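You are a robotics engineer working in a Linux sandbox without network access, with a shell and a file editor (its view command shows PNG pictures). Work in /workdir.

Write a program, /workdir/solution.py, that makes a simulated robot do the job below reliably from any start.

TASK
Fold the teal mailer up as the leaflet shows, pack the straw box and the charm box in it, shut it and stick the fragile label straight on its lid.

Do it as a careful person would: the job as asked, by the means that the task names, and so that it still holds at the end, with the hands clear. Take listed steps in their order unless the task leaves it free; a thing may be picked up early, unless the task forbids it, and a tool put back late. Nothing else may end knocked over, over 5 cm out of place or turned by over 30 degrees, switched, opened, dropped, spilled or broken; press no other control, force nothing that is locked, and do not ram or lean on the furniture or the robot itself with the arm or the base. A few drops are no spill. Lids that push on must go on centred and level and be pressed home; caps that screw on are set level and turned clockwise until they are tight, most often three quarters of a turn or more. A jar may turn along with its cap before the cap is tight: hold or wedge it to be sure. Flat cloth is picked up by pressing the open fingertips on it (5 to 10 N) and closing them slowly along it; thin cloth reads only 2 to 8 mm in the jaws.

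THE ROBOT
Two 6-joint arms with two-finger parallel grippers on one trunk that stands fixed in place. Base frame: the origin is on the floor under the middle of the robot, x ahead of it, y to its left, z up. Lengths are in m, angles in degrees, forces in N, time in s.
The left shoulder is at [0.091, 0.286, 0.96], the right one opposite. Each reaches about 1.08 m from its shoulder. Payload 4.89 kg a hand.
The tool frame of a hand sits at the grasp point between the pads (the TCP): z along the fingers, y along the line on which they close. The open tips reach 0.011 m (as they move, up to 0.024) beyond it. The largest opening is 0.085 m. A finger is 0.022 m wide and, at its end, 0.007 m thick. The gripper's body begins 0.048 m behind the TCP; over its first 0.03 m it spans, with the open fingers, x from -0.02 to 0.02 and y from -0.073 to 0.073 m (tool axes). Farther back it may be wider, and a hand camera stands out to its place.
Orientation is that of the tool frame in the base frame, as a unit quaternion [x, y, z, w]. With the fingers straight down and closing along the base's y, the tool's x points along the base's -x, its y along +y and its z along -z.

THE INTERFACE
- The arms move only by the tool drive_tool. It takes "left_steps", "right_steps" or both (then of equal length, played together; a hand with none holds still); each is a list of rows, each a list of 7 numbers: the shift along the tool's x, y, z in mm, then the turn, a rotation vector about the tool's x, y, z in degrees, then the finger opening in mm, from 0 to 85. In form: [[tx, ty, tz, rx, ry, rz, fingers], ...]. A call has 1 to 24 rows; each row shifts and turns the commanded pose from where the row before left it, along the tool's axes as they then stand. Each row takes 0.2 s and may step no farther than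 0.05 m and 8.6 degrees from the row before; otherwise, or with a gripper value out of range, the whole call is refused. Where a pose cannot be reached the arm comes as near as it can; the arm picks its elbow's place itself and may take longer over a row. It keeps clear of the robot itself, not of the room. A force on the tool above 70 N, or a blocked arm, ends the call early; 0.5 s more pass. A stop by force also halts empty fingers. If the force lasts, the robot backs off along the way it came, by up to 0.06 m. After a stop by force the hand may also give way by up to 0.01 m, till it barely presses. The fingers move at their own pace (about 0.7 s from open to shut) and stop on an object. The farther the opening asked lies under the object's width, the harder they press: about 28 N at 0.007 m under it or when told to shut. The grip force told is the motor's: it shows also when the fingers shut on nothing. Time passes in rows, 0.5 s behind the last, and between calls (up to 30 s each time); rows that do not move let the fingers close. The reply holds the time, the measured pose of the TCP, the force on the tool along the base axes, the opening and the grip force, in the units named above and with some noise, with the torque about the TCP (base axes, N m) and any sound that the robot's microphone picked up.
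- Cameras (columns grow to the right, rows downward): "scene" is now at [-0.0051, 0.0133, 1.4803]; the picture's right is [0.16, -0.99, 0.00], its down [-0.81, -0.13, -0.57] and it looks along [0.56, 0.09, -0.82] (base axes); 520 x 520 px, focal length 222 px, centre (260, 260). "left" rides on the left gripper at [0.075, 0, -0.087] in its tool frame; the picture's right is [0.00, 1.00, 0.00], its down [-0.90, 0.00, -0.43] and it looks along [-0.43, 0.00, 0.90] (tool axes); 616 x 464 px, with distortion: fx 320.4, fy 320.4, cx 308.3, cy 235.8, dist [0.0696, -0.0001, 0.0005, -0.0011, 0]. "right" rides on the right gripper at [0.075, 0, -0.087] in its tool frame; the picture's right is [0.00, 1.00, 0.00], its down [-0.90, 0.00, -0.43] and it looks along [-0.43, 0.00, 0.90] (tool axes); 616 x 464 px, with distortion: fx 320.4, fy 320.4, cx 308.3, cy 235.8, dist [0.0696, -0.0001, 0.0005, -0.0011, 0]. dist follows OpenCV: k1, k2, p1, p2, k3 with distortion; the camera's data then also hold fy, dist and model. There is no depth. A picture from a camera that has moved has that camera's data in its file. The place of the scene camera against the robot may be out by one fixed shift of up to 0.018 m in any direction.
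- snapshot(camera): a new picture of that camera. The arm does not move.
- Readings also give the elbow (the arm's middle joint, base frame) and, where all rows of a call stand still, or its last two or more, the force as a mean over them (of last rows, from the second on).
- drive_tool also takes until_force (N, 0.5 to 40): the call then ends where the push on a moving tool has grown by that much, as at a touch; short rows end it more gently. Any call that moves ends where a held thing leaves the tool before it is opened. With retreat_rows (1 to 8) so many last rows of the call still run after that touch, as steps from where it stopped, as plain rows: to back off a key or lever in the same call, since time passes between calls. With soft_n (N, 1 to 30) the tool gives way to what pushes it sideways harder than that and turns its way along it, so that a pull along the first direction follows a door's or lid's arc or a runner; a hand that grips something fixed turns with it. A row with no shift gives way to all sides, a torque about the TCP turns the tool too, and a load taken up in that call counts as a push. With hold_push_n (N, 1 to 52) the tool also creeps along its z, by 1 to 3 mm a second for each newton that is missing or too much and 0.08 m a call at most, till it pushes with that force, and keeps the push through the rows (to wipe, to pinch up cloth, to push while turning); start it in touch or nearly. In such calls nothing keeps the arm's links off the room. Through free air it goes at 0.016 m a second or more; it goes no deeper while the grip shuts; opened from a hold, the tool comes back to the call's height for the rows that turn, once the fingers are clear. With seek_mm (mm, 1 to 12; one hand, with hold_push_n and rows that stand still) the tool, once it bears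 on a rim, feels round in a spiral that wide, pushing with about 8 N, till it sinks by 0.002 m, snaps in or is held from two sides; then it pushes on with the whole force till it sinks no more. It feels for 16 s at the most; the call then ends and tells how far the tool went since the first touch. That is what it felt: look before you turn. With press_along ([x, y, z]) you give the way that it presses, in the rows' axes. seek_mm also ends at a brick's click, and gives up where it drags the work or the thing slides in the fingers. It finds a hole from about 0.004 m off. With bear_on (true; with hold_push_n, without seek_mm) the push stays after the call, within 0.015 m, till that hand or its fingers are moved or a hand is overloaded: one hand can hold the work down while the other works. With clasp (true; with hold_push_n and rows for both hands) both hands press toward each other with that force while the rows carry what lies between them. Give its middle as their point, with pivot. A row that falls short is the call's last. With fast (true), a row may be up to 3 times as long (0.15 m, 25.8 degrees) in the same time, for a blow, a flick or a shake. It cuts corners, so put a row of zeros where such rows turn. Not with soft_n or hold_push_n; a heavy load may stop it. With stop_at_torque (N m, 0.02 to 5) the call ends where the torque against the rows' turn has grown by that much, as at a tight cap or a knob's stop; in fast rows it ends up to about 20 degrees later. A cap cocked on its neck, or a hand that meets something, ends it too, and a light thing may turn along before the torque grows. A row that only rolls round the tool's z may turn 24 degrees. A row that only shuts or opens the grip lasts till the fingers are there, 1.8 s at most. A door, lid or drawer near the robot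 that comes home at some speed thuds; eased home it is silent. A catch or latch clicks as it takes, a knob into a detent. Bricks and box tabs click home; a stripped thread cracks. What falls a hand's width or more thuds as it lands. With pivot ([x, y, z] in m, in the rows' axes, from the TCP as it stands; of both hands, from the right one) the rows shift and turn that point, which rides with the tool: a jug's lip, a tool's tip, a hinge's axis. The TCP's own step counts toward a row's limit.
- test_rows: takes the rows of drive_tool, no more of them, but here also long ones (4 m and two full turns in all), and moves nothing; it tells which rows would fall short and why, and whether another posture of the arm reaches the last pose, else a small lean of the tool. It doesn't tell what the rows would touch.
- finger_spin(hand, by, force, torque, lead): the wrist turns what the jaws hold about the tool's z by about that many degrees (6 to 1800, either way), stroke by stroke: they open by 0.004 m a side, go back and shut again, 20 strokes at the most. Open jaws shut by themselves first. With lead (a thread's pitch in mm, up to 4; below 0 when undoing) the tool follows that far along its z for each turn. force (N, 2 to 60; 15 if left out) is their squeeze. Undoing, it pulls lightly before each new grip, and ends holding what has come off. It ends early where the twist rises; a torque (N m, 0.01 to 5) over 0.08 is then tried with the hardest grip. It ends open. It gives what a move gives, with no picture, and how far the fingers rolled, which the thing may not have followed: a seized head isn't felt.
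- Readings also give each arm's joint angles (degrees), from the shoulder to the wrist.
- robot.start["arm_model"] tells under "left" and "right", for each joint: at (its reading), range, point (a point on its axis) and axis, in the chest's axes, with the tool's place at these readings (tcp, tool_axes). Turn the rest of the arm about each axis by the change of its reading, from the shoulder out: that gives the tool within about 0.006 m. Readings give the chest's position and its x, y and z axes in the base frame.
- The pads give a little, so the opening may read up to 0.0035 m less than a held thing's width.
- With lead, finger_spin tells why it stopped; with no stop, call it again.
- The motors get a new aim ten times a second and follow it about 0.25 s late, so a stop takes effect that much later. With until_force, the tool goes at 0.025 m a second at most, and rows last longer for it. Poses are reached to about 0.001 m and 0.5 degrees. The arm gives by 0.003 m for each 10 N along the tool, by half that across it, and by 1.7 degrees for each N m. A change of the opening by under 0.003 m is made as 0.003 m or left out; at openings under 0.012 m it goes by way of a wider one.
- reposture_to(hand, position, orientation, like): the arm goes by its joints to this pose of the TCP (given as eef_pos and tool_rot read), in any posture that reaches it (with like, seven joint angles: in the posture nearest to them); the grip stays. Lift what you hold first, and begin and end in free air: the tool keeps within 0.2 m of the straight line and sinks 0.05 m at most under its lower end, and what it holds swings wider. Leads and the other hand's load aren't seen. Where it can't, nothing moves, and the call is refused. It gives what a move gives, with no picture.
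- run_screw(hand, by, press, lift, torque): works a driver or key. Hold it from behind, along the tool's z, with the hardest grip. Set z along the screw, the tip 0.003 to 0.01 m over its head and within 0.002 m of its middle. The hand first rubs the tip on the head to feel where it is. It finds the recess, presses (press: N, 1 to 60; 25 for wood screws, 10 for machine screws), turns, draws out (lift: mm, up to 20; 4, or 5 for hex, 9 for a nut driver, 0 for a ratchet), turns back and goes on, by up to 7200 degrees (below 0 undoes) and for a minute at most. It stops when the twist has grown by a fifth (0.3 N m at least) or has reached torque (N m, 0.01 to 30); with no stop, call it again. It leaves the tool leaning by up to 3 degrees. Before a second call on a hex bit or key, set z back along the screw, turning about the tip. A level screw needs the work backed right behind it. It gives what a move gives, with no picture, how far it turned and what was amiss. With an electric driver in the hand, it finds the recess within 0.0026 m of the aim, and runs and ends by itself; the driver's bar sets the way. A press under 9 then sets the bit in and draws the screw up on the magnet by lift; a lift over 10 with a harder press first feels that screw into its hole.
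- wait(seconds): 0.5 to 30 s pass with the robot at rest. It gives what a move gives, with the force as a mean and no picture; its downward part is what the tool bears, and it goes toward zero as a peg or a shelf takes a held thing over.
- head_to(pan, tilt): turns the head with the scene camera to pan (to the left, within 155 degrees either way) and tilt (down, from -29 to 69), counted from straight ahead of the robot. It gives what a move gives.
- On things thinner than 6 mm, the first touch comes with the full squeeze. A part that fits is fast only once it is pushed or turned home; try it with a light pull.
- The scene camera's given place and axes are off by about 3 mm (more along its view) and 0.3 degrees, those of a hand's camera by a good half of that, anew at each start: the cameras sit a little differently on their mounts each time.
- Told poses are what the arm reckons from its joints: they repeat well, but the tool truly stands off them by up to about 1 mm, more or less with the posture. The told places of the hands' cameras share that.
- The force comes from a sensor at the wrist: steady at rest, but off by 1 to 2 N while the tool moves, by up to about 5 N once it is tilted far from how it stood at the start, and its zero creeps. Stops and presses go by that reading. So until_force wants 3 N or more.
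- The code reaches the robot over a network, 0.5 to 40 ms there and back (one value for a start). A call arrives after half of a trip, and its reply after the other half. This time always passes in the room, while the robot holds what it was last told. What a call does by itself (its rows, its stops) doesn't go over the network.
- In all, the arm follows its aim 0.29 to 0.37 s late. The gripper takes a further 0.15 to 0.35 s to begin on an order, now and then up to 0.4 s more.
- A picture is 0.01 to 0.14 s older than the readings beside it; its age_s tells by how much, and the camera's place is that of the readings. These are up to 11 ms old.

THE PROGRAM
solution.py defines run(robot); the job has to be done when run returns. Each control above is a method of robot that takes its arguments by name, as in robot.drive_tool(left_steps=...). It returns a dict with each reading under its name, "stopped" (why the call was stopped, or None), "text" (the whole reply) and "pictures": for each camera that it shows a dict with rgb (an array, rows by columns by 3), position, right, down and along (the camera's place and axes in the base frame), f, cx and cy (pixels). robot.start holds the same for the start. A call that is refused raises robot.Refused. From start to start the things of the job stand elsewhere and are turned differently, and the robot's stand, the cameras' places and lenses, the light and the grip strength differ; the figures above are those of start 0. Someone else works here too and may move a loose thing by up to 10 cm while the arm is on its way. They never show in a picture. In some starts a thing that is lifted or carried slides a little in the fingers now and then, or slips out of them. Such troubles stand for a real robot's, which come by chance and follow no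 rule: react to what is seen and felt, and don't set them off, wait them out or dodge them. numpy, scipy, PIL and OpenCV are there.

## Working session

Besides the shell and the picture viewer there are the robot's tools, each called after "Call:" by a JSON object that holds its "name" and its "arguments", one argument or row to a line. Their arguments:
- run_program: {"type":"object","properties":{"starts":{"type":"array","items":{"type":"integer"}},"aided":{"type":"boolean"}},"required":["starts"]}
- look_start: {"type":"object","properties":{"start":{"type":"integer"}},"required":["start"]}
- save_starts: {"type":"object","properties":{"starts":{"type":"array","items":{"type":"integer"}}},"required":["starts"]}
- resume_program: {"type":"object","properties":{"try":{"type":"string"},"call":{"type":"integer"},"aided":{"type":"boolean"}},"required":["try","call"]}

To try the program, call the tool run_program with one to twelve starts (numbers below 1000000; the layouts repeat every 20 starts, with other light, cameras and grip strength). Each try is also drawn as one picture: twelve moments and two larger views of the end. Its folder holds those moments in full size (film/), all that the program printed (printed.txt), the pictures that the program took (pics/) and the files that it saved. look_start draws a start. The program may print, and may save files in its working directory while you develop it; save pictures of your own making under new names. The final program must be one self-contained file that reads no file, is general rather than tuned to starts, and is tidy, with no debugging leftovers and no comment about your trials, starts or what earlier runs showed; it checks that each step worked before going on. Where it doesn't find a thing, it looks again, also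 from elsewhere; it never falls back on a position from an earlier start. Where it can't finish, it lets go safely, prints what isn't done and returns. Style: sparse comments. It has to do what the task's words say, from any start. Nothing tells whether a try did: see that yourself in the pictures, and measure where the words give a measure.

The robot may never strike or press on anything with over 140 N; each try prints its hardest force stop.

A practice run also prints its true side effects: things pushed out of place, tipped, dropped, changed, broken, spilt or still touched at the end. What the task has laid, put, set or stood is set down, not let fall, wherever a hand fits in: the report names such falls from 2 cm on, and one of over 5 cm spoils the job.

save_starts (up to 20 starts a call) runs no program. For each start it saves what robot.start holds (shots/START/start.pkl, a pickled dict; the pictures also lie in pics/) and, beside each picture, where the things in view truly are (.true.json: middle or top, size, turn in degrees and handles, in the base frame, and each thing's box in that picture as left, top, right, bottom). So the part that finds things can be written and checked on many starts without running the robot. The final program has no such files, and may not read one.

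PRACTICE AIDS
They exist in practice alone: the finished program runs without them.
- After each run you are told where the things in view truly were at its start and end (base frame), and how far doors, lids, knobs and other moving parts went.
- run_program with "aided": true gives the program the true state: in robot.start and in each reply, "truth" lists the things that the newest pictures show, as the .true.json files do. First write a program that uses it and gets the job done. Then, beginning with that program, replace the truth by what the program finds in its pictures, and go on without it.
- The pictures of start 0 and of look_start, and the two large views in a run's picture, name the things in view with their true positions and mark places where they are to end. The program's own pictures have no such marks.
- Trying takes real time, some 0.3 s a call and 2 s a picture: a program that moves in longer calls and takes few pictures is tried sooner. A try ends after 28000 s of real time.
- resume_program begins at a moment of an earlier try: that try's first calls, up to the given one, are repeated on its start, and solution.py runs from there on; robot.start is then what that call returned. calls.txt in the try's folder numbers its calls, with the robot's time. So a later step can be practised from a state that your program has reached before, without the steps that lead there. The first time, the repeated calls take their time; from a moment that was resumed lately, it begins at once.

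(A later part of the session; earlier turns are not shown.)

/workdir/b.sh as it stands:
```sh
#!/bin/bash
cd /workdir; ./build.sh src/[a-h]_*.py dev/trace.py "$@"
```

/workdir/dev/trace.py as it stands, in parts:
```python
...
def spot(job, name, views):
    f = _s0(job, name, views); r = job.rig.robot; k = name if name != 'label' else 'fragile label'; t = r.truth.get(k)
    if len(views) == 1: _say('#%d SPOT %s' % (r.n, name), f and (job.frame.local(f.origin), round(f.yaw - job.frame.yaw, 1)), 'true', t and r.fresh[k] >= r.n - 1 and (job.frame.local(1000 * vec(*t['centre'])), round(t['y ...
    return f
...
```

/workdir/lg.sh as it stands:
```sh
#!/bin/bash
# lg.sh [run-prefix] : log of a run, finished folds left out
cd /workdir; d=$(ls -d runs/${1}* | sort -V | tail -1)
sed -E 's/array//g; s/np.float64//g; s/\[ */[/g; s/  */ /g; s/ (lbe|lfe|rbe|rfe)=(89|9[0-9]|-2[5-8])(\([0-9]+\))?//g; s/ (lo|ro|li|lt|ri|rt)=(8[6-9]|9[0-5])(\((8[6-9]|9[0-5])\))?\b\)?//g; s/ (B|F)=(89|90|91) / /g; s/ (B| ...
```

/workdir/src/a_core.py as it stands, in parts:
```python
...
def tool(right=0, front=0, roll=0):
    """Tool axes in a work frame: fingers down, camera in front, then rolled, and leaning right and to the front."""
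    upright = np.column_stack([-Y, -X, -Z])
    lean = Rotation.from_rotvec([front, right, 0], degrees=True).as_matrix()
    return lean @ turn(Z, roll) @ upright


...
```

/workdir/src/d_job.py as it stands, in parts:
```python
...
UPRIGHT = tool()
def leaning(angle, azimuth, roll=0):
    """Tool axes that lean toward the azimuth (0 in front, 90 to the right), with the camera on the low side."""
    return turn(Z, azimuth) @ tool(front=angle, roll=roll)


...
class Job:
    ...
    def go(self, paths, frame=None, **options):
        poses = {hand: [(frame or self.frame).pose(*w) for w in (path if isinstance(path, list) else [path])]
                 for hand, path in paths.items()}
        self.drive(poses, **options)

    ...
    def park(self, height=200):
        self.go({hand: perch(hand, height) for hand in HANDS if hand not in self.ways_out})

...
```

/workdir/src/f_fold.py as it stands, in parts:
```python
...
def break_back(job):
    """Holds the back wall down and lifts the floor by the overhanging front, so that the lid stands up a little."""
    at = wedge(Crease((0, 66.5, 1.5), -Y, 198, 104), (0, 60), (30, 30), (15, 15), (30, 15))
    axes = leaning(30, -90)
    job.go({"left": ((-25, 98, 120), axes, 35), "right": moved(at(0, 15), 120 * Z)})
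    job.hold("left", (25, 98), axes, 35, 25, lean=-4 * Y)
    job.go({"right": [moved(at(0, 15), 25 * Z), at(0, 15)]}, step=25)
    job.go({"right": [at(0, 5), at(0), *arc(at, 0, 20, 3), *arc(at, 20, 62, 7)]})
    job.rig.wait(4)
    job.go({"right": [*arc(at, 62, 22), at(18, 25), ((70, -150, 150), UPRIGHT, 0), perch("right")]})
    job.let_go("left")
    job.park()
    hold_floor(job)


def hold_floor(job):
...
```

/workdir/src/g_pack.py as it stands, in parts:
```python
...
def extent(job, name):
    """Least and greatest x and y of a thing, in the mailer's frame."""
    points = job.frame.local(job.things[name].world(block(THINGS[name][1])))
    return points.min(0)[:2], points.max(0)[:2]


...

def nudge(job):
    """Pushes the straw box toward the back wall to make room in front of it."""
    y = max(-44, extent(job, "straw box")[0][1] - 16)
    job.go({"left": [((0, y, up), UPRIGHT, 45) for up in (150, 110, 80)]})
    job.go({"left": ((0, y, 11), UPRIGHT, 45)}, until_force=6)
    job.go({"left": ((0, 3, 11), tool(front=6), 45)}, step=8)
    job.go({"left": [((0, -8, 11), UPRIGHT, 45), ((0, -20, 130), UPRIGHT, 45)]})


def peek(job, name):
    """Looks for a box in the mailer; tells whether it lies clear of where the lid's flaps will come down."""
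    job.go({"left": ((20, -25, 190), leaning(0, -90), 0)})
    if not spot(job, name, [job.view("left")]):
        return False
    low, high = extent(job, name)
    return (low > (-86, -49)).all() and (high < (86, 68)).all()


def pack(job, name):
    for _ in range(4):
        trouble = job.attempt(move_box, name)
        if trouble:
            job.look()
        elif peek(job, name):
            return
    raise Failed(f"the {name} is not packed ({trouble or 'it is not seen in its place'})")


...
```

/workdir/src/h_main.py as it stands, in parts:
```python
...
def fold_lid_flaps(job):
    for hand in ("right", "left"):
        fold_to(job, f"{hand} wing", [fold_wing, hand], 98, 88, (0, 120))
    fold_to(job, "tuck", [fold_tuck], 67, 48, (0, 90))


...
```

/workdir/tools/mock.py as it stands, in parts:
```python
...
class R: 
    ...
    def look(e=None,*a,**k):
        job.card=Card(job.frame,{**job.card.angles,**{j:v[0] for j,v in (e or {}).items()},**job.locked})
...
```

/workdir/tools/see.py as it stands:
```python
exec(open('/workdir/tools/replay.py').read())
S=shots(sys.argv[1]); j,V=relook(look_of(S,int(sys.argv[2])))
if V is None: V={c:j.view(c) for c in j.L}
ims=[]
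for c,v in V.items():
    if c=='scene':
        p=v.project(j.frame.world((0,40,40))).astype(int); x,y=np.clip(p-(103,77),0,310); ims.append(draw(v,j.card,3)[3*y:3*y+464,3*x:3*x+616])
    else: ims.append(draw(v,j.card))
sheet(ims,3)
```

View /workdir/runs/070_start17/film.png

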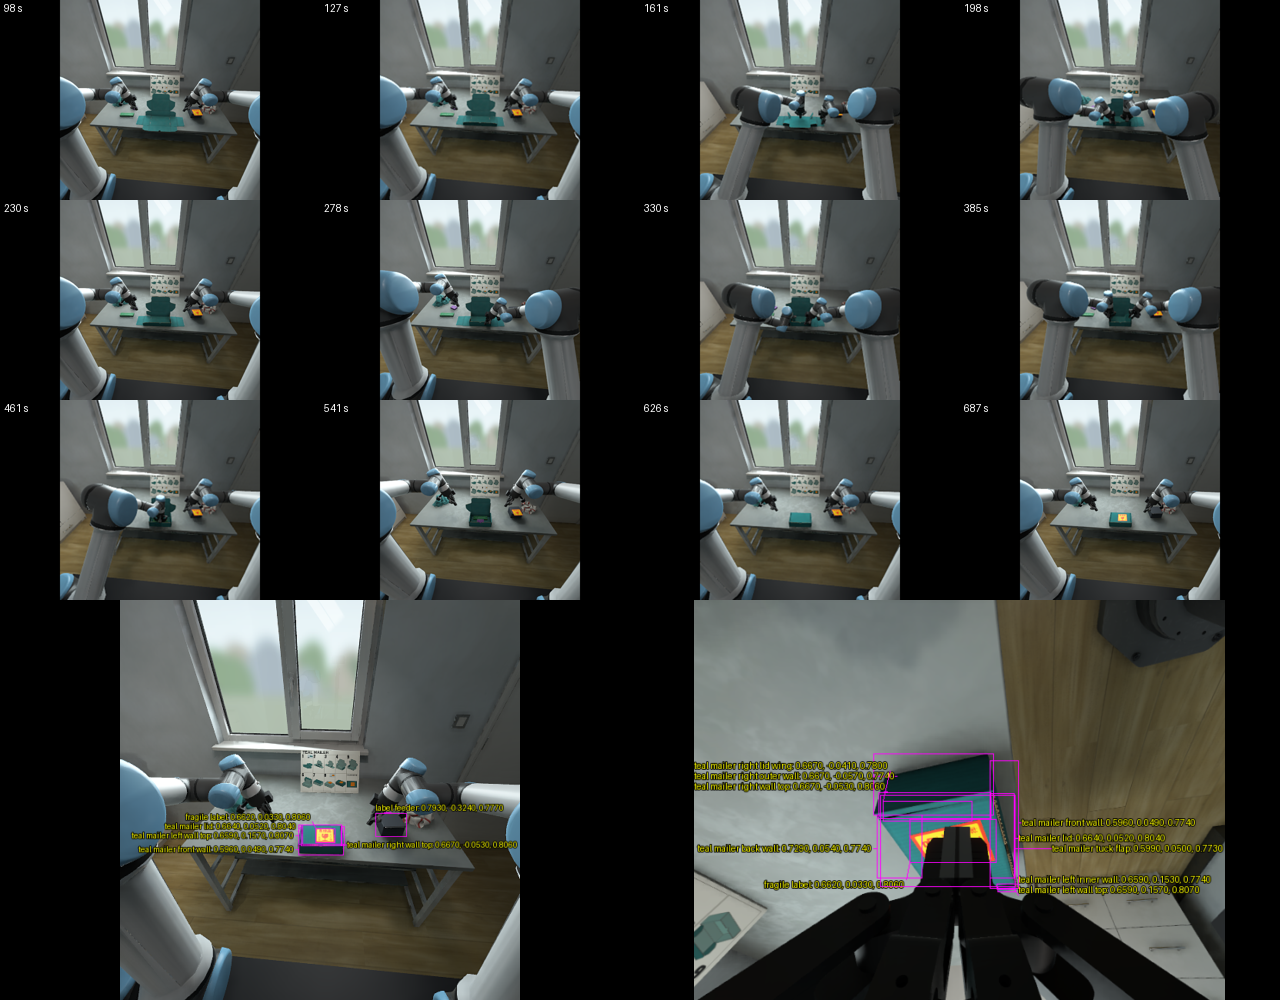

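```bash
cd /workdir && ./lg.sh 070 | sed -n '/^#202/,/^#255/p' | cut -c1-170; python3 tools/see.py 070 267
```

```text
#202 hover:1199 | l[-371 75 79][0 0 -1] w73 r[205 -54 200][0 1 0] w0 | [0 -1 1] -1 t0
#203 SPOT straw box (([-375.7, 75.5, 0. ]), 0.7) true (([-375.6, 75. , 9. ]), 0.5, 0)
#204 move_box:1260 | l[-374 76 29][0 0 0] w73 r[205 -54 200][0 1 0] w0 | [0 -1 1] -1 t0
#205 move_box:1261 | l[-374 76 7][0 0 0] w73 r[205 -54 200][0 1 0] w0 | [0 -1 1] -1 t0
#206 carry:1246 | l[-374 76 6][0 0 0] w45 r[205 -54 200][0 1 0] w0 | [0 -1 1] -1 t0
#207 carry:1246 | l[1 -11 83][-1 0 -1] w45 r[206 -54 200][0 0 0] w0 | [0 -1 1] -1 t0
#208 carry:1246 STOPPED | l[1 -8 9][0 0 0] w45 r[206 -54 200][0 0 0] w0 | [0 -1 1] -1 t0
#209 lower:1256 | l[1 -8 11][0 0 0] w53 r[206 -54 200][0 0 0] w0 | [0 -4 1] -1 t0
#210 lower:1257 | l[0 -11 110][0 0 0] w53 r[206 -54 200][0 0 0] w0 | [0 -4 1] -1 t0
#211 peek:1282 | l[20 -25 190][0 0 -1] w0 r[206 -54 200][0 1 0] w0 | [0 -4 1] -1 t0
#212 SPOT straw box (([0. , -10.1, 0. ]), -0.4) true (([-0. , -10.7, 12. ]), -0.5, 0)
#213 nudge:1274 | l[0 -44 81][0 0 0] w45 r[205 -54 200][0 0 0] w0 | [0 -4 1] -1 t0
#214 nudge:1275 STOPPED | l[0 -44 21][-1 0 1] w45 r[206 -54 200][0 0 0] w0 | [0 -4 1] -1 t0
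#214 TROUBLE Failed("stopped in row 2 (left hand): the force on the tool changed by as much as was asked; the commanded pose now lies on the row's line, as far along as t
#215 withdraw:689 | l[0 -44 22][0 0 0] w53 r[206 -54 200][0 0 0] w0 | [0 -4 1] -1 t0
#216 withdraw:690 | l[0 -44 72][0 0 0] w53 r[206 -54 200][0 0 0] w0 | [0 -4 1] -1 t0
#217 withdraw:691 | l[0 -44 200][0 0 0] w53 r[206 -54 200][0 1 0] w0 | [0 -4 1] -1 t0
#218 withdraw:690 | l[0 -44 200][0 1 0] w53 r[222 -58 247][0 0 0] w0 | [0 -4 1] -1 t0
#219 withdraw:691 | l[0 -44 200][0 0 0] w53 r[222 -58 247][0 0 0] w0 | [0 -4 1] -1 t0
#220 withdraw:693 | l[-205 -56 200][0 1 0] w0 r[222 -58 247][-1 0 0] w0 | [0 -4 1] -1 t0
#221 withdraw:693 | l[-204 -56 200][0 0 0] w0 r[205 -55 199][0 0 0] w0 | [0 -4 1] -1 t0
#222 peek:1282 | l[19 -25 190][0 0 0] w0 r[205 -55 200][0 0 0] w0 | [0 -4 1] -1 t0
#223 SPOT straw box (([0., -10., 0.]), -0.6) true (([-0. , -10.7, 12. ]), -0.5, 0)
#224 nudge:1274 | l[0 -44 80][0 0 0] w46 r[205 -55 200][0 0 0] w0 | [0 -4 1] -1 t0
#225 nudge:1275 STOPPED | l[0 -43 20][-1 0 1] w46 r[205 -55 200][0 0 0] w0 | [0 -4 1] -1 t0
#225 TROUBLE Failed("stopped in row 2 (left hand): the force on the tool changed by as much as was asked; the commanded pose now lies on the row's line, as far along as t
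#226 withdraw:689 | l[0 -43 22][0 0 0] w54 r[205 -55 200][0 0 0] w0 | [0 -4 1] -1 t0
#227 withdraw:690 | l[0 -44 72][0 0 -1] w54 r[205 -55 200][0 0 0] w0 | [0 -4 1] -1 t0
#228 withdraw:691 | l[0 -44 201][0 1 -1] w54 r[205 -55 200][0 0 0] w0 | [0 -4 1] -1 t0
#229 withdraw:690 | l[0 -44 200][0 0 0] w54 r[222 -59 247][0 1 0] w0 | [0 -4 1] -1 t0
#230 withdraw:691 | l[0 -44 200][0 0 0] w54 r[221 -59 247][0 1 0] w0 | [0 -4 1] -1 t0
#231 withdraw:693 | l[-205 -57 200][0 1 0] w0 r[221 -59 247][0 1 0] w0 | [0 -4 1] -1 t0
#232 withdraw:693 | l[-205 -57 200][-1 1 0] w0 r[206 -55 200][0 0 1] w0 | [0 -4 1] -1 t0
#233 peek:1282 | l[20 -26 190][0 0 -1] w0 r[205 -55 200][0 0 0] w0 | [0 -4 1] -1 t0
#234 SPOT straw box (([0.4, -10.2, 0. ]), -0.6) true (([-0. , -10.7, 12. ]), -0.5, 0)
#235 nudge:1274 | l[0 -45 81][0 0 0] w45 r[205 -55 200][0 0 0] w0 | [0 -4 1] -1 t0
#236 nudge:1275 | l[0 -45 11][0 0 0] w45 r[205 -55 200][0 0 0] w0 | [0 -4 1] -1 t0
#237 nudge:1276 | l[0 1 12][0 0 0] w45 r[205 -55 200][0 0 0] w0 | [0 -3 1] -1 t0
#238 nudge:1277 | l[0 -21 130][0 0 0] w45 r[205 -55 200][0 0 0] w0 | [0 -3 1] -1 t0
#239 peek:1282 | l[20 -27 191][0 1 -1] w0 r[205 -55 200][0 0 0] w0 | [0 -3 1] -1 t0
#240 SPOT straw box (([-1., 36., 0.]), 0.3) true (([-1. , 34.4, 12. ]), 0.5, 0)
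#241 hover:1199 | l[-327 191 82][0 0 0] w85 r[205 -55 200][0 1 0] w0 | [0 -3 1] -1 t0
#242 SPOT charm box (([-328.8, 195.6, 0. ]), -27.4) true (([-328.2, 195. , 10. ]), -27.5, 0)
#243 move_box:1260 | l[-330 193 31][0 0 0] w85 r[205 -55 200][0 0 0] w0 | [0 -3 1] -1 t0
#244 move_box:1261 | l[-330 193 8][0 0 0] w85 r[205 -55 200][0 0 0] w0 | [0 -3 1] -1 t0
#245 carry:1246 | l[-330 193 9][0 0 2] w69 r[205 -55 200][0 1 0] w0 | [0 -3 1] -1 t0
#246 carry:1246 | l[1 -21 86][-1 0 -1] w69 r[205 -55 200][0 0 1] w0 | [0 -3 1] -1 t0
#247 carry:1246 STOPPED | l[1 -18 12][-1 0 0] w69 r[205 -55 200][0 0 1] w0 | [0 -3 1] -1 t0
#248 lower:1256 | l[1 -18 15][-1 0 0] w78 r[205 -55 200][0 0 1] w0 | [0 -3 1] -1 t0
#249 lower:1257 | l[-1 -23 110][-1 0 -1] w78 r[205 -55 200][0 0 0] w0 | [0 -3 1] -1 t0
#250 peek:1282 | l[20 -26 189][0 1 -1] w0 r[205 -55 200][0 0 0] w0 | [0 -3 1] -1 t0
#251 SPOT charm box (([0.9, -14.9, 0. ]), 0.0) true (([0.8, -15.7, 13. ]), -0.5, 0)
#252 park:624 | l[-205 -55 229][-1 1 0] w0 r[205 -55 230][0 1 0] w0 | [0 -3 1] -1 t0
#255 LOOK pack_boxes:1420 moved [0.2 -2.6] -0.2 err [0 0 1] sup ['264/277', '56/73', '57/72'] 0.7s |
267 [0.3 0.3 1. ] -0.3 ['266/273', '59/73', '59/72'] 1.2s T=0.2(1.2) lw=1.3(0.3) rw=91.3(99.5)
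```

View /workdir/view/a.png

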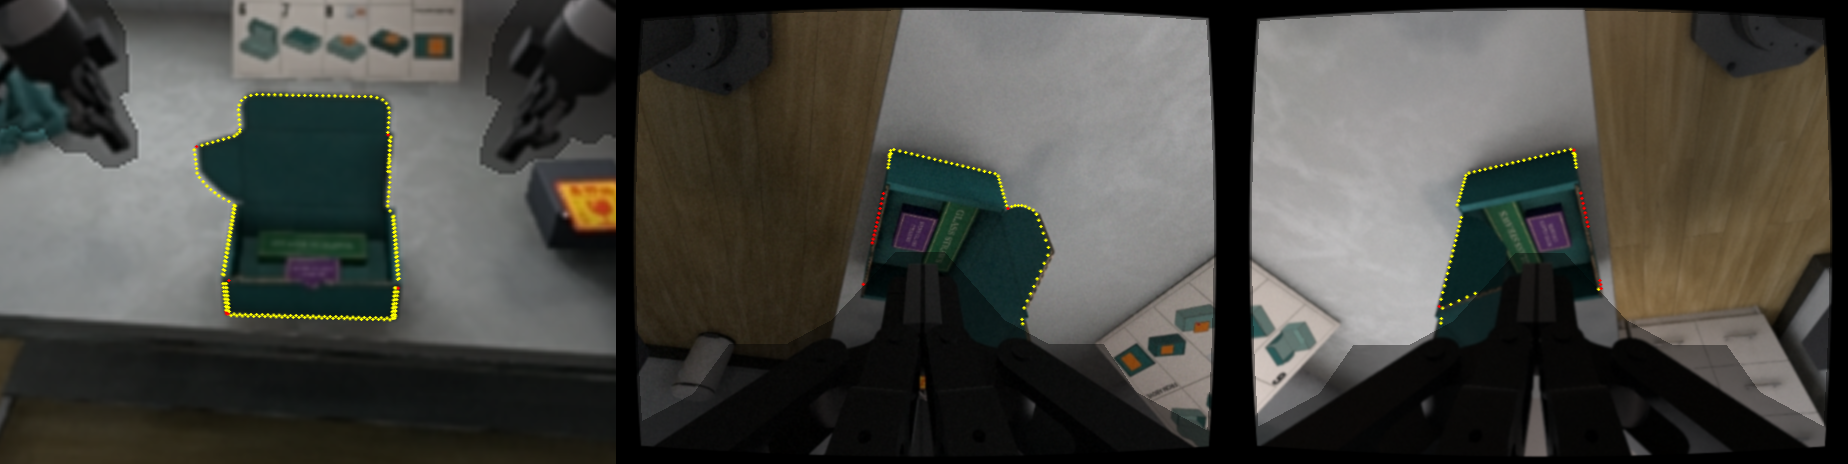

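```bash
cd /workdir && python3 - <<'P'
p='src/g_pack.py'; s=open(p).read()
old=s[s.index("def nudge(job):"):s.index("def pack(job, name):")]
new='''def nudge(job):
    """Pushes the straw box toward the back wall to make room in front of it."""
    y, axes = max(-51, extent(job, "straw box")[0][1] - 16), tool(front=-6)
    job.go({"left": [((0, y + up / 10, 11 + up), axes, 45) for up in (140, 100, 70)]})
    job.go({"left": ((0, y, 11), axes, 45)}, until_force=6)
    job.go({"left": ((0, 3, 11), tool(front=6), 45)}, step=8)
    job.go({"left": [((0, -8, 11), UPRIGHT, 45), ((0, -20, 130), UPRIGHT, 45)]})


def peek(job, name):
    """Looks for a box in the mailer; tells whether it lies clear of where the lid's flaps will come down."""
    job.go({"left": ((20, -25, 190), leaning(0, -90), 0)})
    if not spot(job, name, job.look()[1:]):
        return False
    low, high = extent(job, name)
    return (low > (-86, -49)).all() and (high < (86, 68)).all()


'''
s=s.replace(old,new); open(p,'w').write(s)
p='src/h_main.py'; s=open(p).read()
s=s.replace('[fold_wing, hand], 98, 88,','[fold_wing, hand], 98, 82,'); open(p,'w').write(s)
p='src/f_fold.py'; s=open(p).read()
s=s.replace('''        job.park()
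        job.look()

    def at(tilt''','''        job.park()
        job.look({"front": (83, 70, 95)})

    def at(tilt'''); open(p,'w').write(s)
P
./b.sh; timeout 300 python3 tools/mock.py 0 11 18 2>&1 | tail -20
```

```text
Traceback (most recent call last):
  File "/workdir/tools/mock.py", line 75, in <module>
    w,worst=dry(s)
            ~~~^^^
  File "/workdir/tools/mock.py", line 56, in dry
    try: stage(job)
         ~~~~~^^^^^
  File "h_main.py", line 61, in pack_boxes
    for i,(tag,aim,moving,things) in enumerate(log):
    ^^^^^^^^^^^^^^^^^^^^^^
  File "g_pack.py", line 106, in pack
  File "g_pack.py", line 95, in peek
TypeError: 'NoneType' object is not subscriptable
```

```bash
cd /workdir && cat tools/mock.py
```

```text
"""dry run of all stages after the slide: reach, arm-arm gap and clearance to the loose things, per layout"""
import sys,traceback; sys.path.insert(0,'/workdir/tools')
exec(open('/workdir/tools/lib.py').read())
for f in ('d_job.py','e_place.py','f_fold.py','g_pack.py','h_main.py'): exec(compile(open('/workdir/src/'+f).read(),f,'exec'))
import arm
EDGE=json.load(open('/workdir/tools/edges.json'))
def handpts(o):
    P=[]
    for L,hx,hy in ((0,11,o/2+4),(22,11,o/2+8),(32,11,o/2+12),(43,14,o*0.62+21),(63,16,(o*0.62+21+62+o/7)/2),(87,20,62+o/7),(100,20,max(40,o*0.88))):
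        P+=[(a*hx,b*hy,-L) for a in (-1,0,1) for b in (-1,-.5,0,.5,1)]
    P+=[(38*cos(a),38*sin(a),-L) for a in range(0,360,30) for L in (110,130,160,190)]
    P+=[(x,y,-L) for x in (-55,) for y in (-20,20) for L in (106,150)]
    P+=[(x,y,-L) for x in (66,100) for y in (-20,0,20) for L in (105,140)]
    return np.array(P,float)
def boxdist(P,f,lo,hi):
    q=f.local(P); d=np.maximum(lo-q,q-hi); return np.linalg.norm(np.maximum(d,0),axis=1)+np.minimum(d.max(1),0)
class R: 
    start={}
def dry(s,dx=0,dy=0):
    T=truth(s); log=[]
    for h in HANDS: R.start.update({h+'_eef_pos':[.5,-.2*SIGN[h],1],h+'_tool_rot':[0,1,0,0],h+'_gripper_width':0,h+'_ft_force':[0,0,0],'text':'','stopped':None})
    job=Job(R); rig=job.rig; job.edge=EDGE[s]; m=T['teal mailer']
    job.card=Card(Frame((*1000*vec(*m['centre'][:2]),740),m['yaw']),{})
    for n in THINGS:
        t=T[n if n!='label' else 'fragile label']; job.things[n]=Frame((*1000*vec(*t['centre'][:2]),740+75*(n=='label')),t['yaw'])
    w=working_place(job); job.card=Card(Frame(w.origin+(dx,dy,0),-90),{}); home=dict(job.things); hint={h:0 for h in HANDS}
    rig.aim={h:job.frame.pose(*perch(h)) for h in HANDS}
    rig.pose=lambda h: rig.aim[h][:2]; rig.opening=lambda h: max(rig.aim[h][2],hint[h]); rig.wait=lambda *a,**k:None
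    rig.force=lambda h: vec(0,0,0)
    h0=Job.hold; job.hold=lambda h,p,a,o,f,**k: h0(job,h,p,a,o,0,above=k.get('above',40))
    def move(paths,step=40,twist=8,carrying=False,**o):
        paths={h:p if isinstance(p,list) else [p] for h,p in paths.items()}; st=rig._steps(paths,min(step,20),twist)
        names=[f.name for f in traceback.extract_stack() if f.name not in ('go','drive','move','grip','ensure','attempt','<lambda>','dry','<module>','fold_to','pinch','hold','carry','park','let_go')]
        for k in range(1,len(next(iter(st.values())))):
            for h in st: rig.aim[h]=st[h][k]
            log.append((names[-1] if names else '?',dict(rig.aim),list(st),dict(job.things)))
        if 'move_box' in names and cur[0]: hint['left']=GRASPS[cur[0]][1]
        elif 'roll_side' in names or 'seat_side' in names: hint[list(st)[0]]=9.7; rig.clicks+=('seat_side' in names)*2
        if 'shut' in names: rig.tip=lambda h: job.frame.world((0,0,66))
        return True
    rig.move=move; cur=[None]
    p0=Job.pinch
    def pinch(h,way,th): hint[h]=th; p0(job,h,way,th)
    job.pinch=pinch
    def look(e=None,*a,**k):
        job.card=Card(job.frame,{**job.card.angles,**{j:v[0] for j,v in (e or {}).items()},**job.locked})
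    job.look=look; job.view=lambda *a:None
    G=globals()
    def spot_(job,name,views):
        cur[0]=name
        if any(f.name=='peek' for f in traceback.extract_stack()): job.things[name]=Frame(job.frame.world((0,36 if name=='straw box' else -17,3)),-90)
        return job.things[name]
    G['spot']=spot_; G['locate']=lambda *a,**k: job.frame
    if 'patch' in G: patch(job)
    for name,stage in STAGES[2:]:
        try: stage(job)
        except Failed as e: print('  fail',name,e)
    worst={}
    def note(k,tag,v):
        if v<worst.get((k,tag),1e9): worst[k,tag]=v
    for i,(tag,aim,moving,things) in enumerate(log):
        A={h:arm.points(h,aim[h][0],aim[h][1]) for h in HANDS}
        for h in moving:
            note('reach',tag,-1 if A[h] is None else 815-A[h]['D'])
            if A[h]: k=unit(A[h]['w']-A[h]['w2']); note('roll',tag,175-abs(np.degrees(np.arctan2(k@aim[h][1][:,1],-k@aim[h][1][:,0]))))
            p,r,o=aim[h]; P=p+r[:,2]*tip_length(o)+handpts(o)@r.T
            if tag not in ('peel',): note('feeder',tag,boxdist(P,home['label'],vec(-60,-45,-75),vec(60,97,0)).min())
            for n in ('straw box','charm box'):
                if things[n] is home[n] and tag not in ('move_box','lower'): sz=vec(*THINGS[n][1]); note('box',tag,boxdist(P,home[n],sz*(-.5,-.5,0),sz*(.5,.5,1)).min())
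        if i%3==0 and A['left'] and A['right']: note('arms',tag,arm.gap(A['left'],A['right'])[0])
    return w,worst
LIM=dict(reach=25,feeder=25,box=20,arms=15,roll=10)
if __name__=='__main__':
    for s in [int(a) for a in sys.argv[1:]] or range(20):
        w,worst=dry(s)
        print(s,w.origin[:2].round(),'; '.join('%s %s %.0f'%(k,t,v) for (k,t),v in worst.items() if v<LIM[k]))
```

```bash
cd /workdir && sed -i 's/\*\*job.locked})$/**job.locked}); return [None]*3/' tools/mock.py && timeout 300 python3 tools/mock.py 0 11 18 2>&1 | tail -20
```

```text
0 [675. 117.] roll fold_back 9; feeder pry 24
11 [525. -88.] feeder fold_back 23; feeder pry 24; feeder roll_side 25
18 [625. -97.] reach peel 21
```

Call:
{"name": "run_program", "arguments": {
  "starts": [20,31,38],
  "aided": true
}}

```text
start 20: the program ran to its end; ended at 669 s after 325 calls; force stops 0; side effects: none; picture: runs/071_start20/film.png
truly, at the start (base frame, m): teal mailer middle [0.733, 0.076, 0.741], turned -67.0 degrees; straw box middle [0.725, 0.464, 0.749], turned -110.0 degrees; teal mailer inside top [0.737, 0.077, 0.743], turned -67.0 degrees; charm box middle [0.823, 0.427, 0.75], turned -103.0 degrees; fragile label middle [0.782, -0.246, 0.815], turned -106.0 degrees; teal mailer right front ear middle [0.695, -0.087, 0.741], turned to -0.0 degrees (shut 90.0, open 0.0); teal mailer front wall middle [0.642, 0.037, 0.741], turned to 0.0 degrees (shut 90.0, open 0.0); teal mailer left inner wall middle [0.651, 0.271, 0.741], turned to 0.0 degrees (shut 90.0, open 0.0); teal mailer right outer wall middle [0.787, -0.055, 0.741], turned to 0.0 degrees (shut 90.0, open 0.0); teal mailer right wall top middle [0.801, -0.088, 0.741], turned to 0.0 degrees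 (shut 90.0, open 0.0); teal mailer left wall top middle [0.665, 0.239, 0.741], turned to 0.0 degrees (shut 90.0, open 0.0); teal mailer right inner wall middle [0.815, -0.12, 0.741], turned to 0.0 degrees (shut 90.0, open 0.0); label feeder middle [0.819, -0.257, 0.777], turned -106.0 degrees; teal mailer left front ear middle [0.591, 0.162, 0.741], turned to -0.0 degrees (shut 90.0, open 0.0); teal mailer left outer wall middle [0.679, 0.206, 0.741], turned to 0.0 degrees (shut 90.0, open 0.0); teal mailer left back ear middle [0.771, 0.238, 0.741], turned to 0.0 degrees (shut 90.0, open 0.0)
truly, at the end (base frame, m): fragile label middle [0.676, 0.096, 0.806], turned -88.0 degrees; teal mailer right wall top middle [0.678, 0.01, 0.806], turned to 91.8 degrees (shut 90.0, open 0.0); teal mailer left wall top middle [0.672, 0.22, 0.807], turned to 87.2 degrees (shut 90.0, open 0.0); teal mailer right outer wall middle [0.678, 0.006, 0.774], turned to 89.6 degrees (shut 90.0, open 0.0); teal mailer left outer wall middle [0.672, 0.223, 0.774], turned to 89.6 degrees (shut 90.0, open 0.0); teal mailer right lid wing middle [0.678, 0.022, 0.78], turned to 99.5 degrees (shut 90.0, open 0.0); teal mailer right inner wall middle [0.678, 0.014, 0.774], turned to 87.6 degrees (shut 90.0, open 0.0); teal mailer left lid wing middle [0.673, 0.208, 0.78], turned to 98.4 degrees (shut 90.0, open 0.0); teal mailer left inner wall middle [0.672, 0.216, 0.775], turned to 92.1 degrees (shut 90.0, open 0.0); teal mailer lid middle [0.676, 0.115, 0.804], turned to 91.5 degrees (shut 90.0, open 0.0); teal mailer front wall middle [0.608, 0.113, 0.774], turned to 89.7 degrees (shut 90.0, open 0.0); teal mailer tuck flap middle [0.611, 0.113, 0.773], turned to 88.1 degrees (shut 90.0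, open 0.0); teal mailer back wall middle [0.741, 0.117, 0.774], turned to 90.6 degrees (shut 90.0, open 0.0); label feeder middle [0.819, -0.257, 0.777], turned -106.0 degrees
truly, parts that move: teal mailer right front ear turns from 90 (shut) to 0 (open) degrees: -0 at the start, -9.8 to 163 on the way, 89.6 at the end; teal mailer front wall turns from 90 (shut) to 0 (open) degrees: 0 at the start, 0 to 139.7 on the way, 89.7 at the end; teal mailer left inner wall turns from 90 (shut) to 0 (open) degrees: 0 at the start, 0 to 117.2 on the way, 92.1 at the end; teal mailer right outer wall turns from 90 (shut) to 0 (open) degrees: 0 at the start, -0.1 to 90.5 on the way, 89.6 at the end; teal mailer right wall top turns from 90 (shut) to 0 (open) degrees: 0 at the start, -0.3 to 98.9 on the way, 91.8 at the end; teal mailer left wall top turns from 90 (shut) to 0 (open) degrees: 0 at the start, 0 to 94.7 on the way, 87.2 at the end; teal mailer right inner wall turns from 90 (shut) to 0 (open) degrees: 0 at the start, 0 to 114.8 on the way, 87.6 at the end; teal mailer left front ear turns from 90 (shut) to 0 (open) degrees: -0 at the start, -9.8 to 163.4 on the way, 89.6 at the end

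start 31: the program ran to its end; ended at 659 s after 323 calls; force stops 0; side effects: none; picture: runs/071_start31/film.png
truly, at the start (base frame, m): teal mailer middle [0.559, -0.089, 0.741], turned -92.0 degrees; straw box middle [0.583, 0.241, 0.749], turned -104.0 degrees; teal mailer inside top [0.563, -0.089, 0.743], turned -92.0 degrees; charm box middle [0.675, 0.219, 0.75], turned -96.0 degrees; fragile label middle [0.595, -0.451, 0.815], turned -75.0 degrees; teal mailer right outer wall middle [0.553, -0.229, 0.741], turned to 0.0 degrees (shut 90.0, open 0.0); teal mailer right wall top middle [0.551, -0.265, 0.741], turned to 0.0 degrees (shut 90.0, open 0.0); teal mailer right front ear middle [0.455, -0.219, 0.741], turned to -0.0 degrees (shut 90.0, open 0.0); teal mailer right inner wall middle [0.55, -0.301, 0.741], turned to 0.0 degrees (shut 90.0, open 0.0); teal mailer right back ear middle [0.651, -0.227, 0.741], turned to 0.0 degrees (shut 90.0, open 0.0); teal mailer front wall middle [0.46, -0.085, 0.741], turned to 0.0 degrees (shut 90.0, open 0.0); teal mailer back wall middle [0.658, -0.093, 0.741], turned to -0.0 degrees (shut 90.0, open 0.0); label feeder middle [0.632, -0.441, 0.777], turned -75.0 degrees; teal mailer right lid wing middle [0.751, -0.218, 0.741], turned to 0.0 degrees (shut 90.0, open 0.0); teal mailer left inner wall middle [0.567, 0.123, 0.741], turned to 0.0 degrees (shut 90.0, open 0.0); teal mailer left wall top middle [0.566, 0.088, 0.741], turned to 0.0 degrees (shut 90.0, open 0.0)
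truly, at the end (base frame, m): fragile label middle [0.522, -0.103, 0.806], turned -88.0 degrees; teal mailer right wall top middle [0.522, -0.19, 0.806], turned to 91.8 degrees (shut 90.0, open 0.0); teal mailer left wall top middle [0.523, 0.021, 0.806], turned to 91.2 degrees (shut 90.0, open 0.0); teal mailer right outer wall middle [0.522, -0.193, 0.774], turned to 89.6 degrees (shut 90.0, open 0.0); teal mailer right lid wing middle [0.522, -0.178, 0.78], turned to 98.5 degrees (shut 90.0, open 0.0); teal mailer right inner wall middle [0.522, -0.186, 0.774], turned to 87.5 degrees (shut 90.0, open 0.0); teal mailer left outer wall middle [0.523, 0.024, 0.774], turned to 89.6 degrees (shut 90.0, open 0.0); teal mailer left lid wing middle [0.523, 0.009, 0.78], turned to 97.6 degrees (shut 90.0, open 0.0); teal mailer left inner wall middle [0.523, 0.017, 0.774], turned to 88.2 degrees (shut 90.0, open 0.0); teal mailer lid middle [0.523, -0.084, 0.804], turned to 91.5 degrees (shut 90.0, open 0.0); teal mailer front wall middle [0.455, -0.084, 0.774], turned to 89.4 degrees (shut 90.0, open 0.0); teal mailer tuck flap middle [0.459, -0.084, 0.773], turned to 88.1 degrees (shut 90.0, open 0.0); label feeder middle [0.632, -0.441, 0.777], turned -75.0 degrees; teal mailer back wall middle [0.588, -0.085, 0.774], turned to 90.6 degrees (shut 90.0, open 0.0)
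truly, parts that move: teal mailer right outer wall turns from 90 (shut) to 0 (open) degrees: 0 at the start, 0 to 90.5 on the way, 89.6 at the end; teal mailer right wall top turns from 90 (shut) to 0 (open) degrees: 0 at the start, -0.3 to 98.8 on the way, 91.8 at the end; teal mailer right front ear turns from 90 (shut) to 0 (open) degrees: -0 at the start, -9.2 to 163 on the way, 89.6 at the end; teal mailer right inner wall turns from 90 (shut) to 0 (open) degrees: 0 at the start, 0 to 111 on the way, 87.5 at the end; teal mailer right back ear turns from 90 (shut) to 0 (open) degrees: 0 at the start, -60.4 to 165.6 on the way, 89.6 at the end; teal mailer front wall turns from 90 (shut) to 0 (open) degrees: 0 at the start, 0 to 139.4 on the way, 89.4 at the end; teal mailer back wall turns from 90 (shut) to 0 (open) degrees: -0 at the start, -0 to 157 on the way, 90.6 at the end; teal mailer right lid wing turns from 90 (shut) to 0 (open) degrees: 0 at the start, 0 to 167.2 on the way, 98.5 at the end

start 38: the program ran to its end; ended at 390 s after 191 calls; force stops 0; side effects: none; picture: runs/071_start38/film.png
truly, at the start (base frame, m): teal mailer middle [0.67, -0.127, 0.741], turned -109.0 degrees; straw box middle [0.665, 0.253, 0.749], turned -73.0 degrees; teal mailer inside top [0.673, -0.128, 0.743], turned -109.0 degrees; charm box middle [0.771, 0.263, 0.75], turned -84.0 degrees; fragile label middle [0.726, -0.495, 0.815], turned -64.0 degrees; teal mailer right inner wall middle [0.6, -0.327, 0.741], turned to 0.0 degrees (shut 90.0, open 0.0); teal mailer right wall top middle [0.612, -0.294, 0.741], turned to 0.0 degrees (shut 90.0, open 0.0); teal mailer right outer wall middle [0.624, -0.26, 0.741], turned to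 0.0 degrees (shut 90.0, open 0.0); teal mailer right front ear middle [0.533, -0.223, 0.741], turned to -0.0 degrees (shut 90.0, open 0.0); teal mailer right back ear middle [0.718, -0.286, 0.741], turned to 0.0 degrees (shut 90.0, open 0.0); label feeder middle [0.76, -0.478, 0.777], turned -64.0 degrees; teal mailer left front ear middle [0.621, 0.033, 0.741], turned to -0.0 degrees (shut 90.0, open 0.0); teal mailer front wall middle [0.576, -0.095, 0.741], turned to 0.0 degrees (shut 90.0, open 0.0); teal mailer right lid wing middle [0.817, -0.306, 0.741], turned to 0.0 degrees (shut 90.0, open 0.0); teal mailer back wall middle [0.763, -0.159, 0.741], turned to -0.0 degrees (shut 90.0, open 0.0); teal mailer left inner wall middle [0.739, 0.074, 0.741], turned to 0.0 degrees (shut 90.0, open 0.0)
truly, at the end (base frame, m): teal mailer middle [0.618, -0.106, 0.741], turned -97.0 degrees; straw box middle [0.665, 0.253, 0.749], turned -73.0 degrees; teal mailer inside top [0.622, -0.106, 0.743], turned -97.0 degrees; charm box middle [0.771, 0.263, 0.75], turned -84.0 degrees; fragile label middle [0.726, -0.495, 0.815], turned -64.0 degrees; teal mailer left inner wall middle [0.632, 0.013, 0.812], turned to 64.8 degrees (shut 90.0, open 0.0); teal mailer left wall top middle [0.635, 0.042, 0.796], turned to 40.3 degrees (shut 90.0, open 0.0); teal mailer left lid wing middle [0.715, 0.005, 0.872], turned to 0.8 degrees (shut 90.0, open 0.0); teal mailer right lid wing middle [0.688, -0.236, 0.872], turned to 0.1 degrees (shut 90.0, open 0.0); teal mailer left front ear middle [0.589, 0.004, 0.777], turned to 89.6 degrees (shut 90.0, open 0.0); teal mailer right front ear middle [0.565, -0.202, 0.777], turned to 95.6 degrees (shut 90.0, open 0.0); teal mailer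 left outer wall middle [0.633, 0.022, 0.767], turned to 51.2 degrees (shut 90.0, open 0.0); teal mailer right inner wall middle [0.594, -0.316, 0.743], turned to 0.2 degrees (shut 90.0, open 0.0); teal mailer right wall top middle [0.598, -0.281, 0.742], turned to -0.2 degrees (shut 90.0, open 0.0); teal mailer left back ear middle [0.671, -0.005, 0.776], turned to 88.7 degrees (shut 90.0, open 0.0); teal mailer right back ear middle [0.647, -0.212, 0.776], turned to 95.7 degrees (shut 90.0, open 0.0)
truly, parts that move: teal mailer right inner wall turns from 90 (shut) to 0 (open) degrees: 0 at the start, 0 to 0.3 on the way, 0.2 at the end; teal mailer right wall top turns from 90 (shut) to 0 (open) degrees: 0 at the start, -0.3 to 0 on the way, -0.2 at the end; teal mailer right outer wall turns from 90 (shut) to 0 (open) degrees: 0 at the start, 0 to 2.3 on the way, 0.7 at the end; teal mailer right front ear turns from 90 (shut) to 0 (open) degrees: -0 at the start, -8 to 164.5 on the way, 95.6 at the end; teal mailer right back ear turns from 90 (shut) to 0 (open) degrees: 0 at the start, -54.4 to 165 on the way, 95.7 at the end; teal mailer left front ear turns from 90 (shut) to 0 (open) degrees: -0 at the start, -8 to 162.3 on the way, 89.6 at the end; teal mailer front wall turns from 90 (shut) to 0 (open) degrees: 0 at the start, 0 to 138.8 on the way, 81.6 at the end; teal mailer right lid wing turns from 90 (shut) to 0 (open) degrees: 0 at the start, 0 to 0.1 on the way, 0.1 at the end
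Stopped: the left side is not locked (its tabs did not click). Not done: side walls, packing, wings and tuck flap, shutting, label.
```

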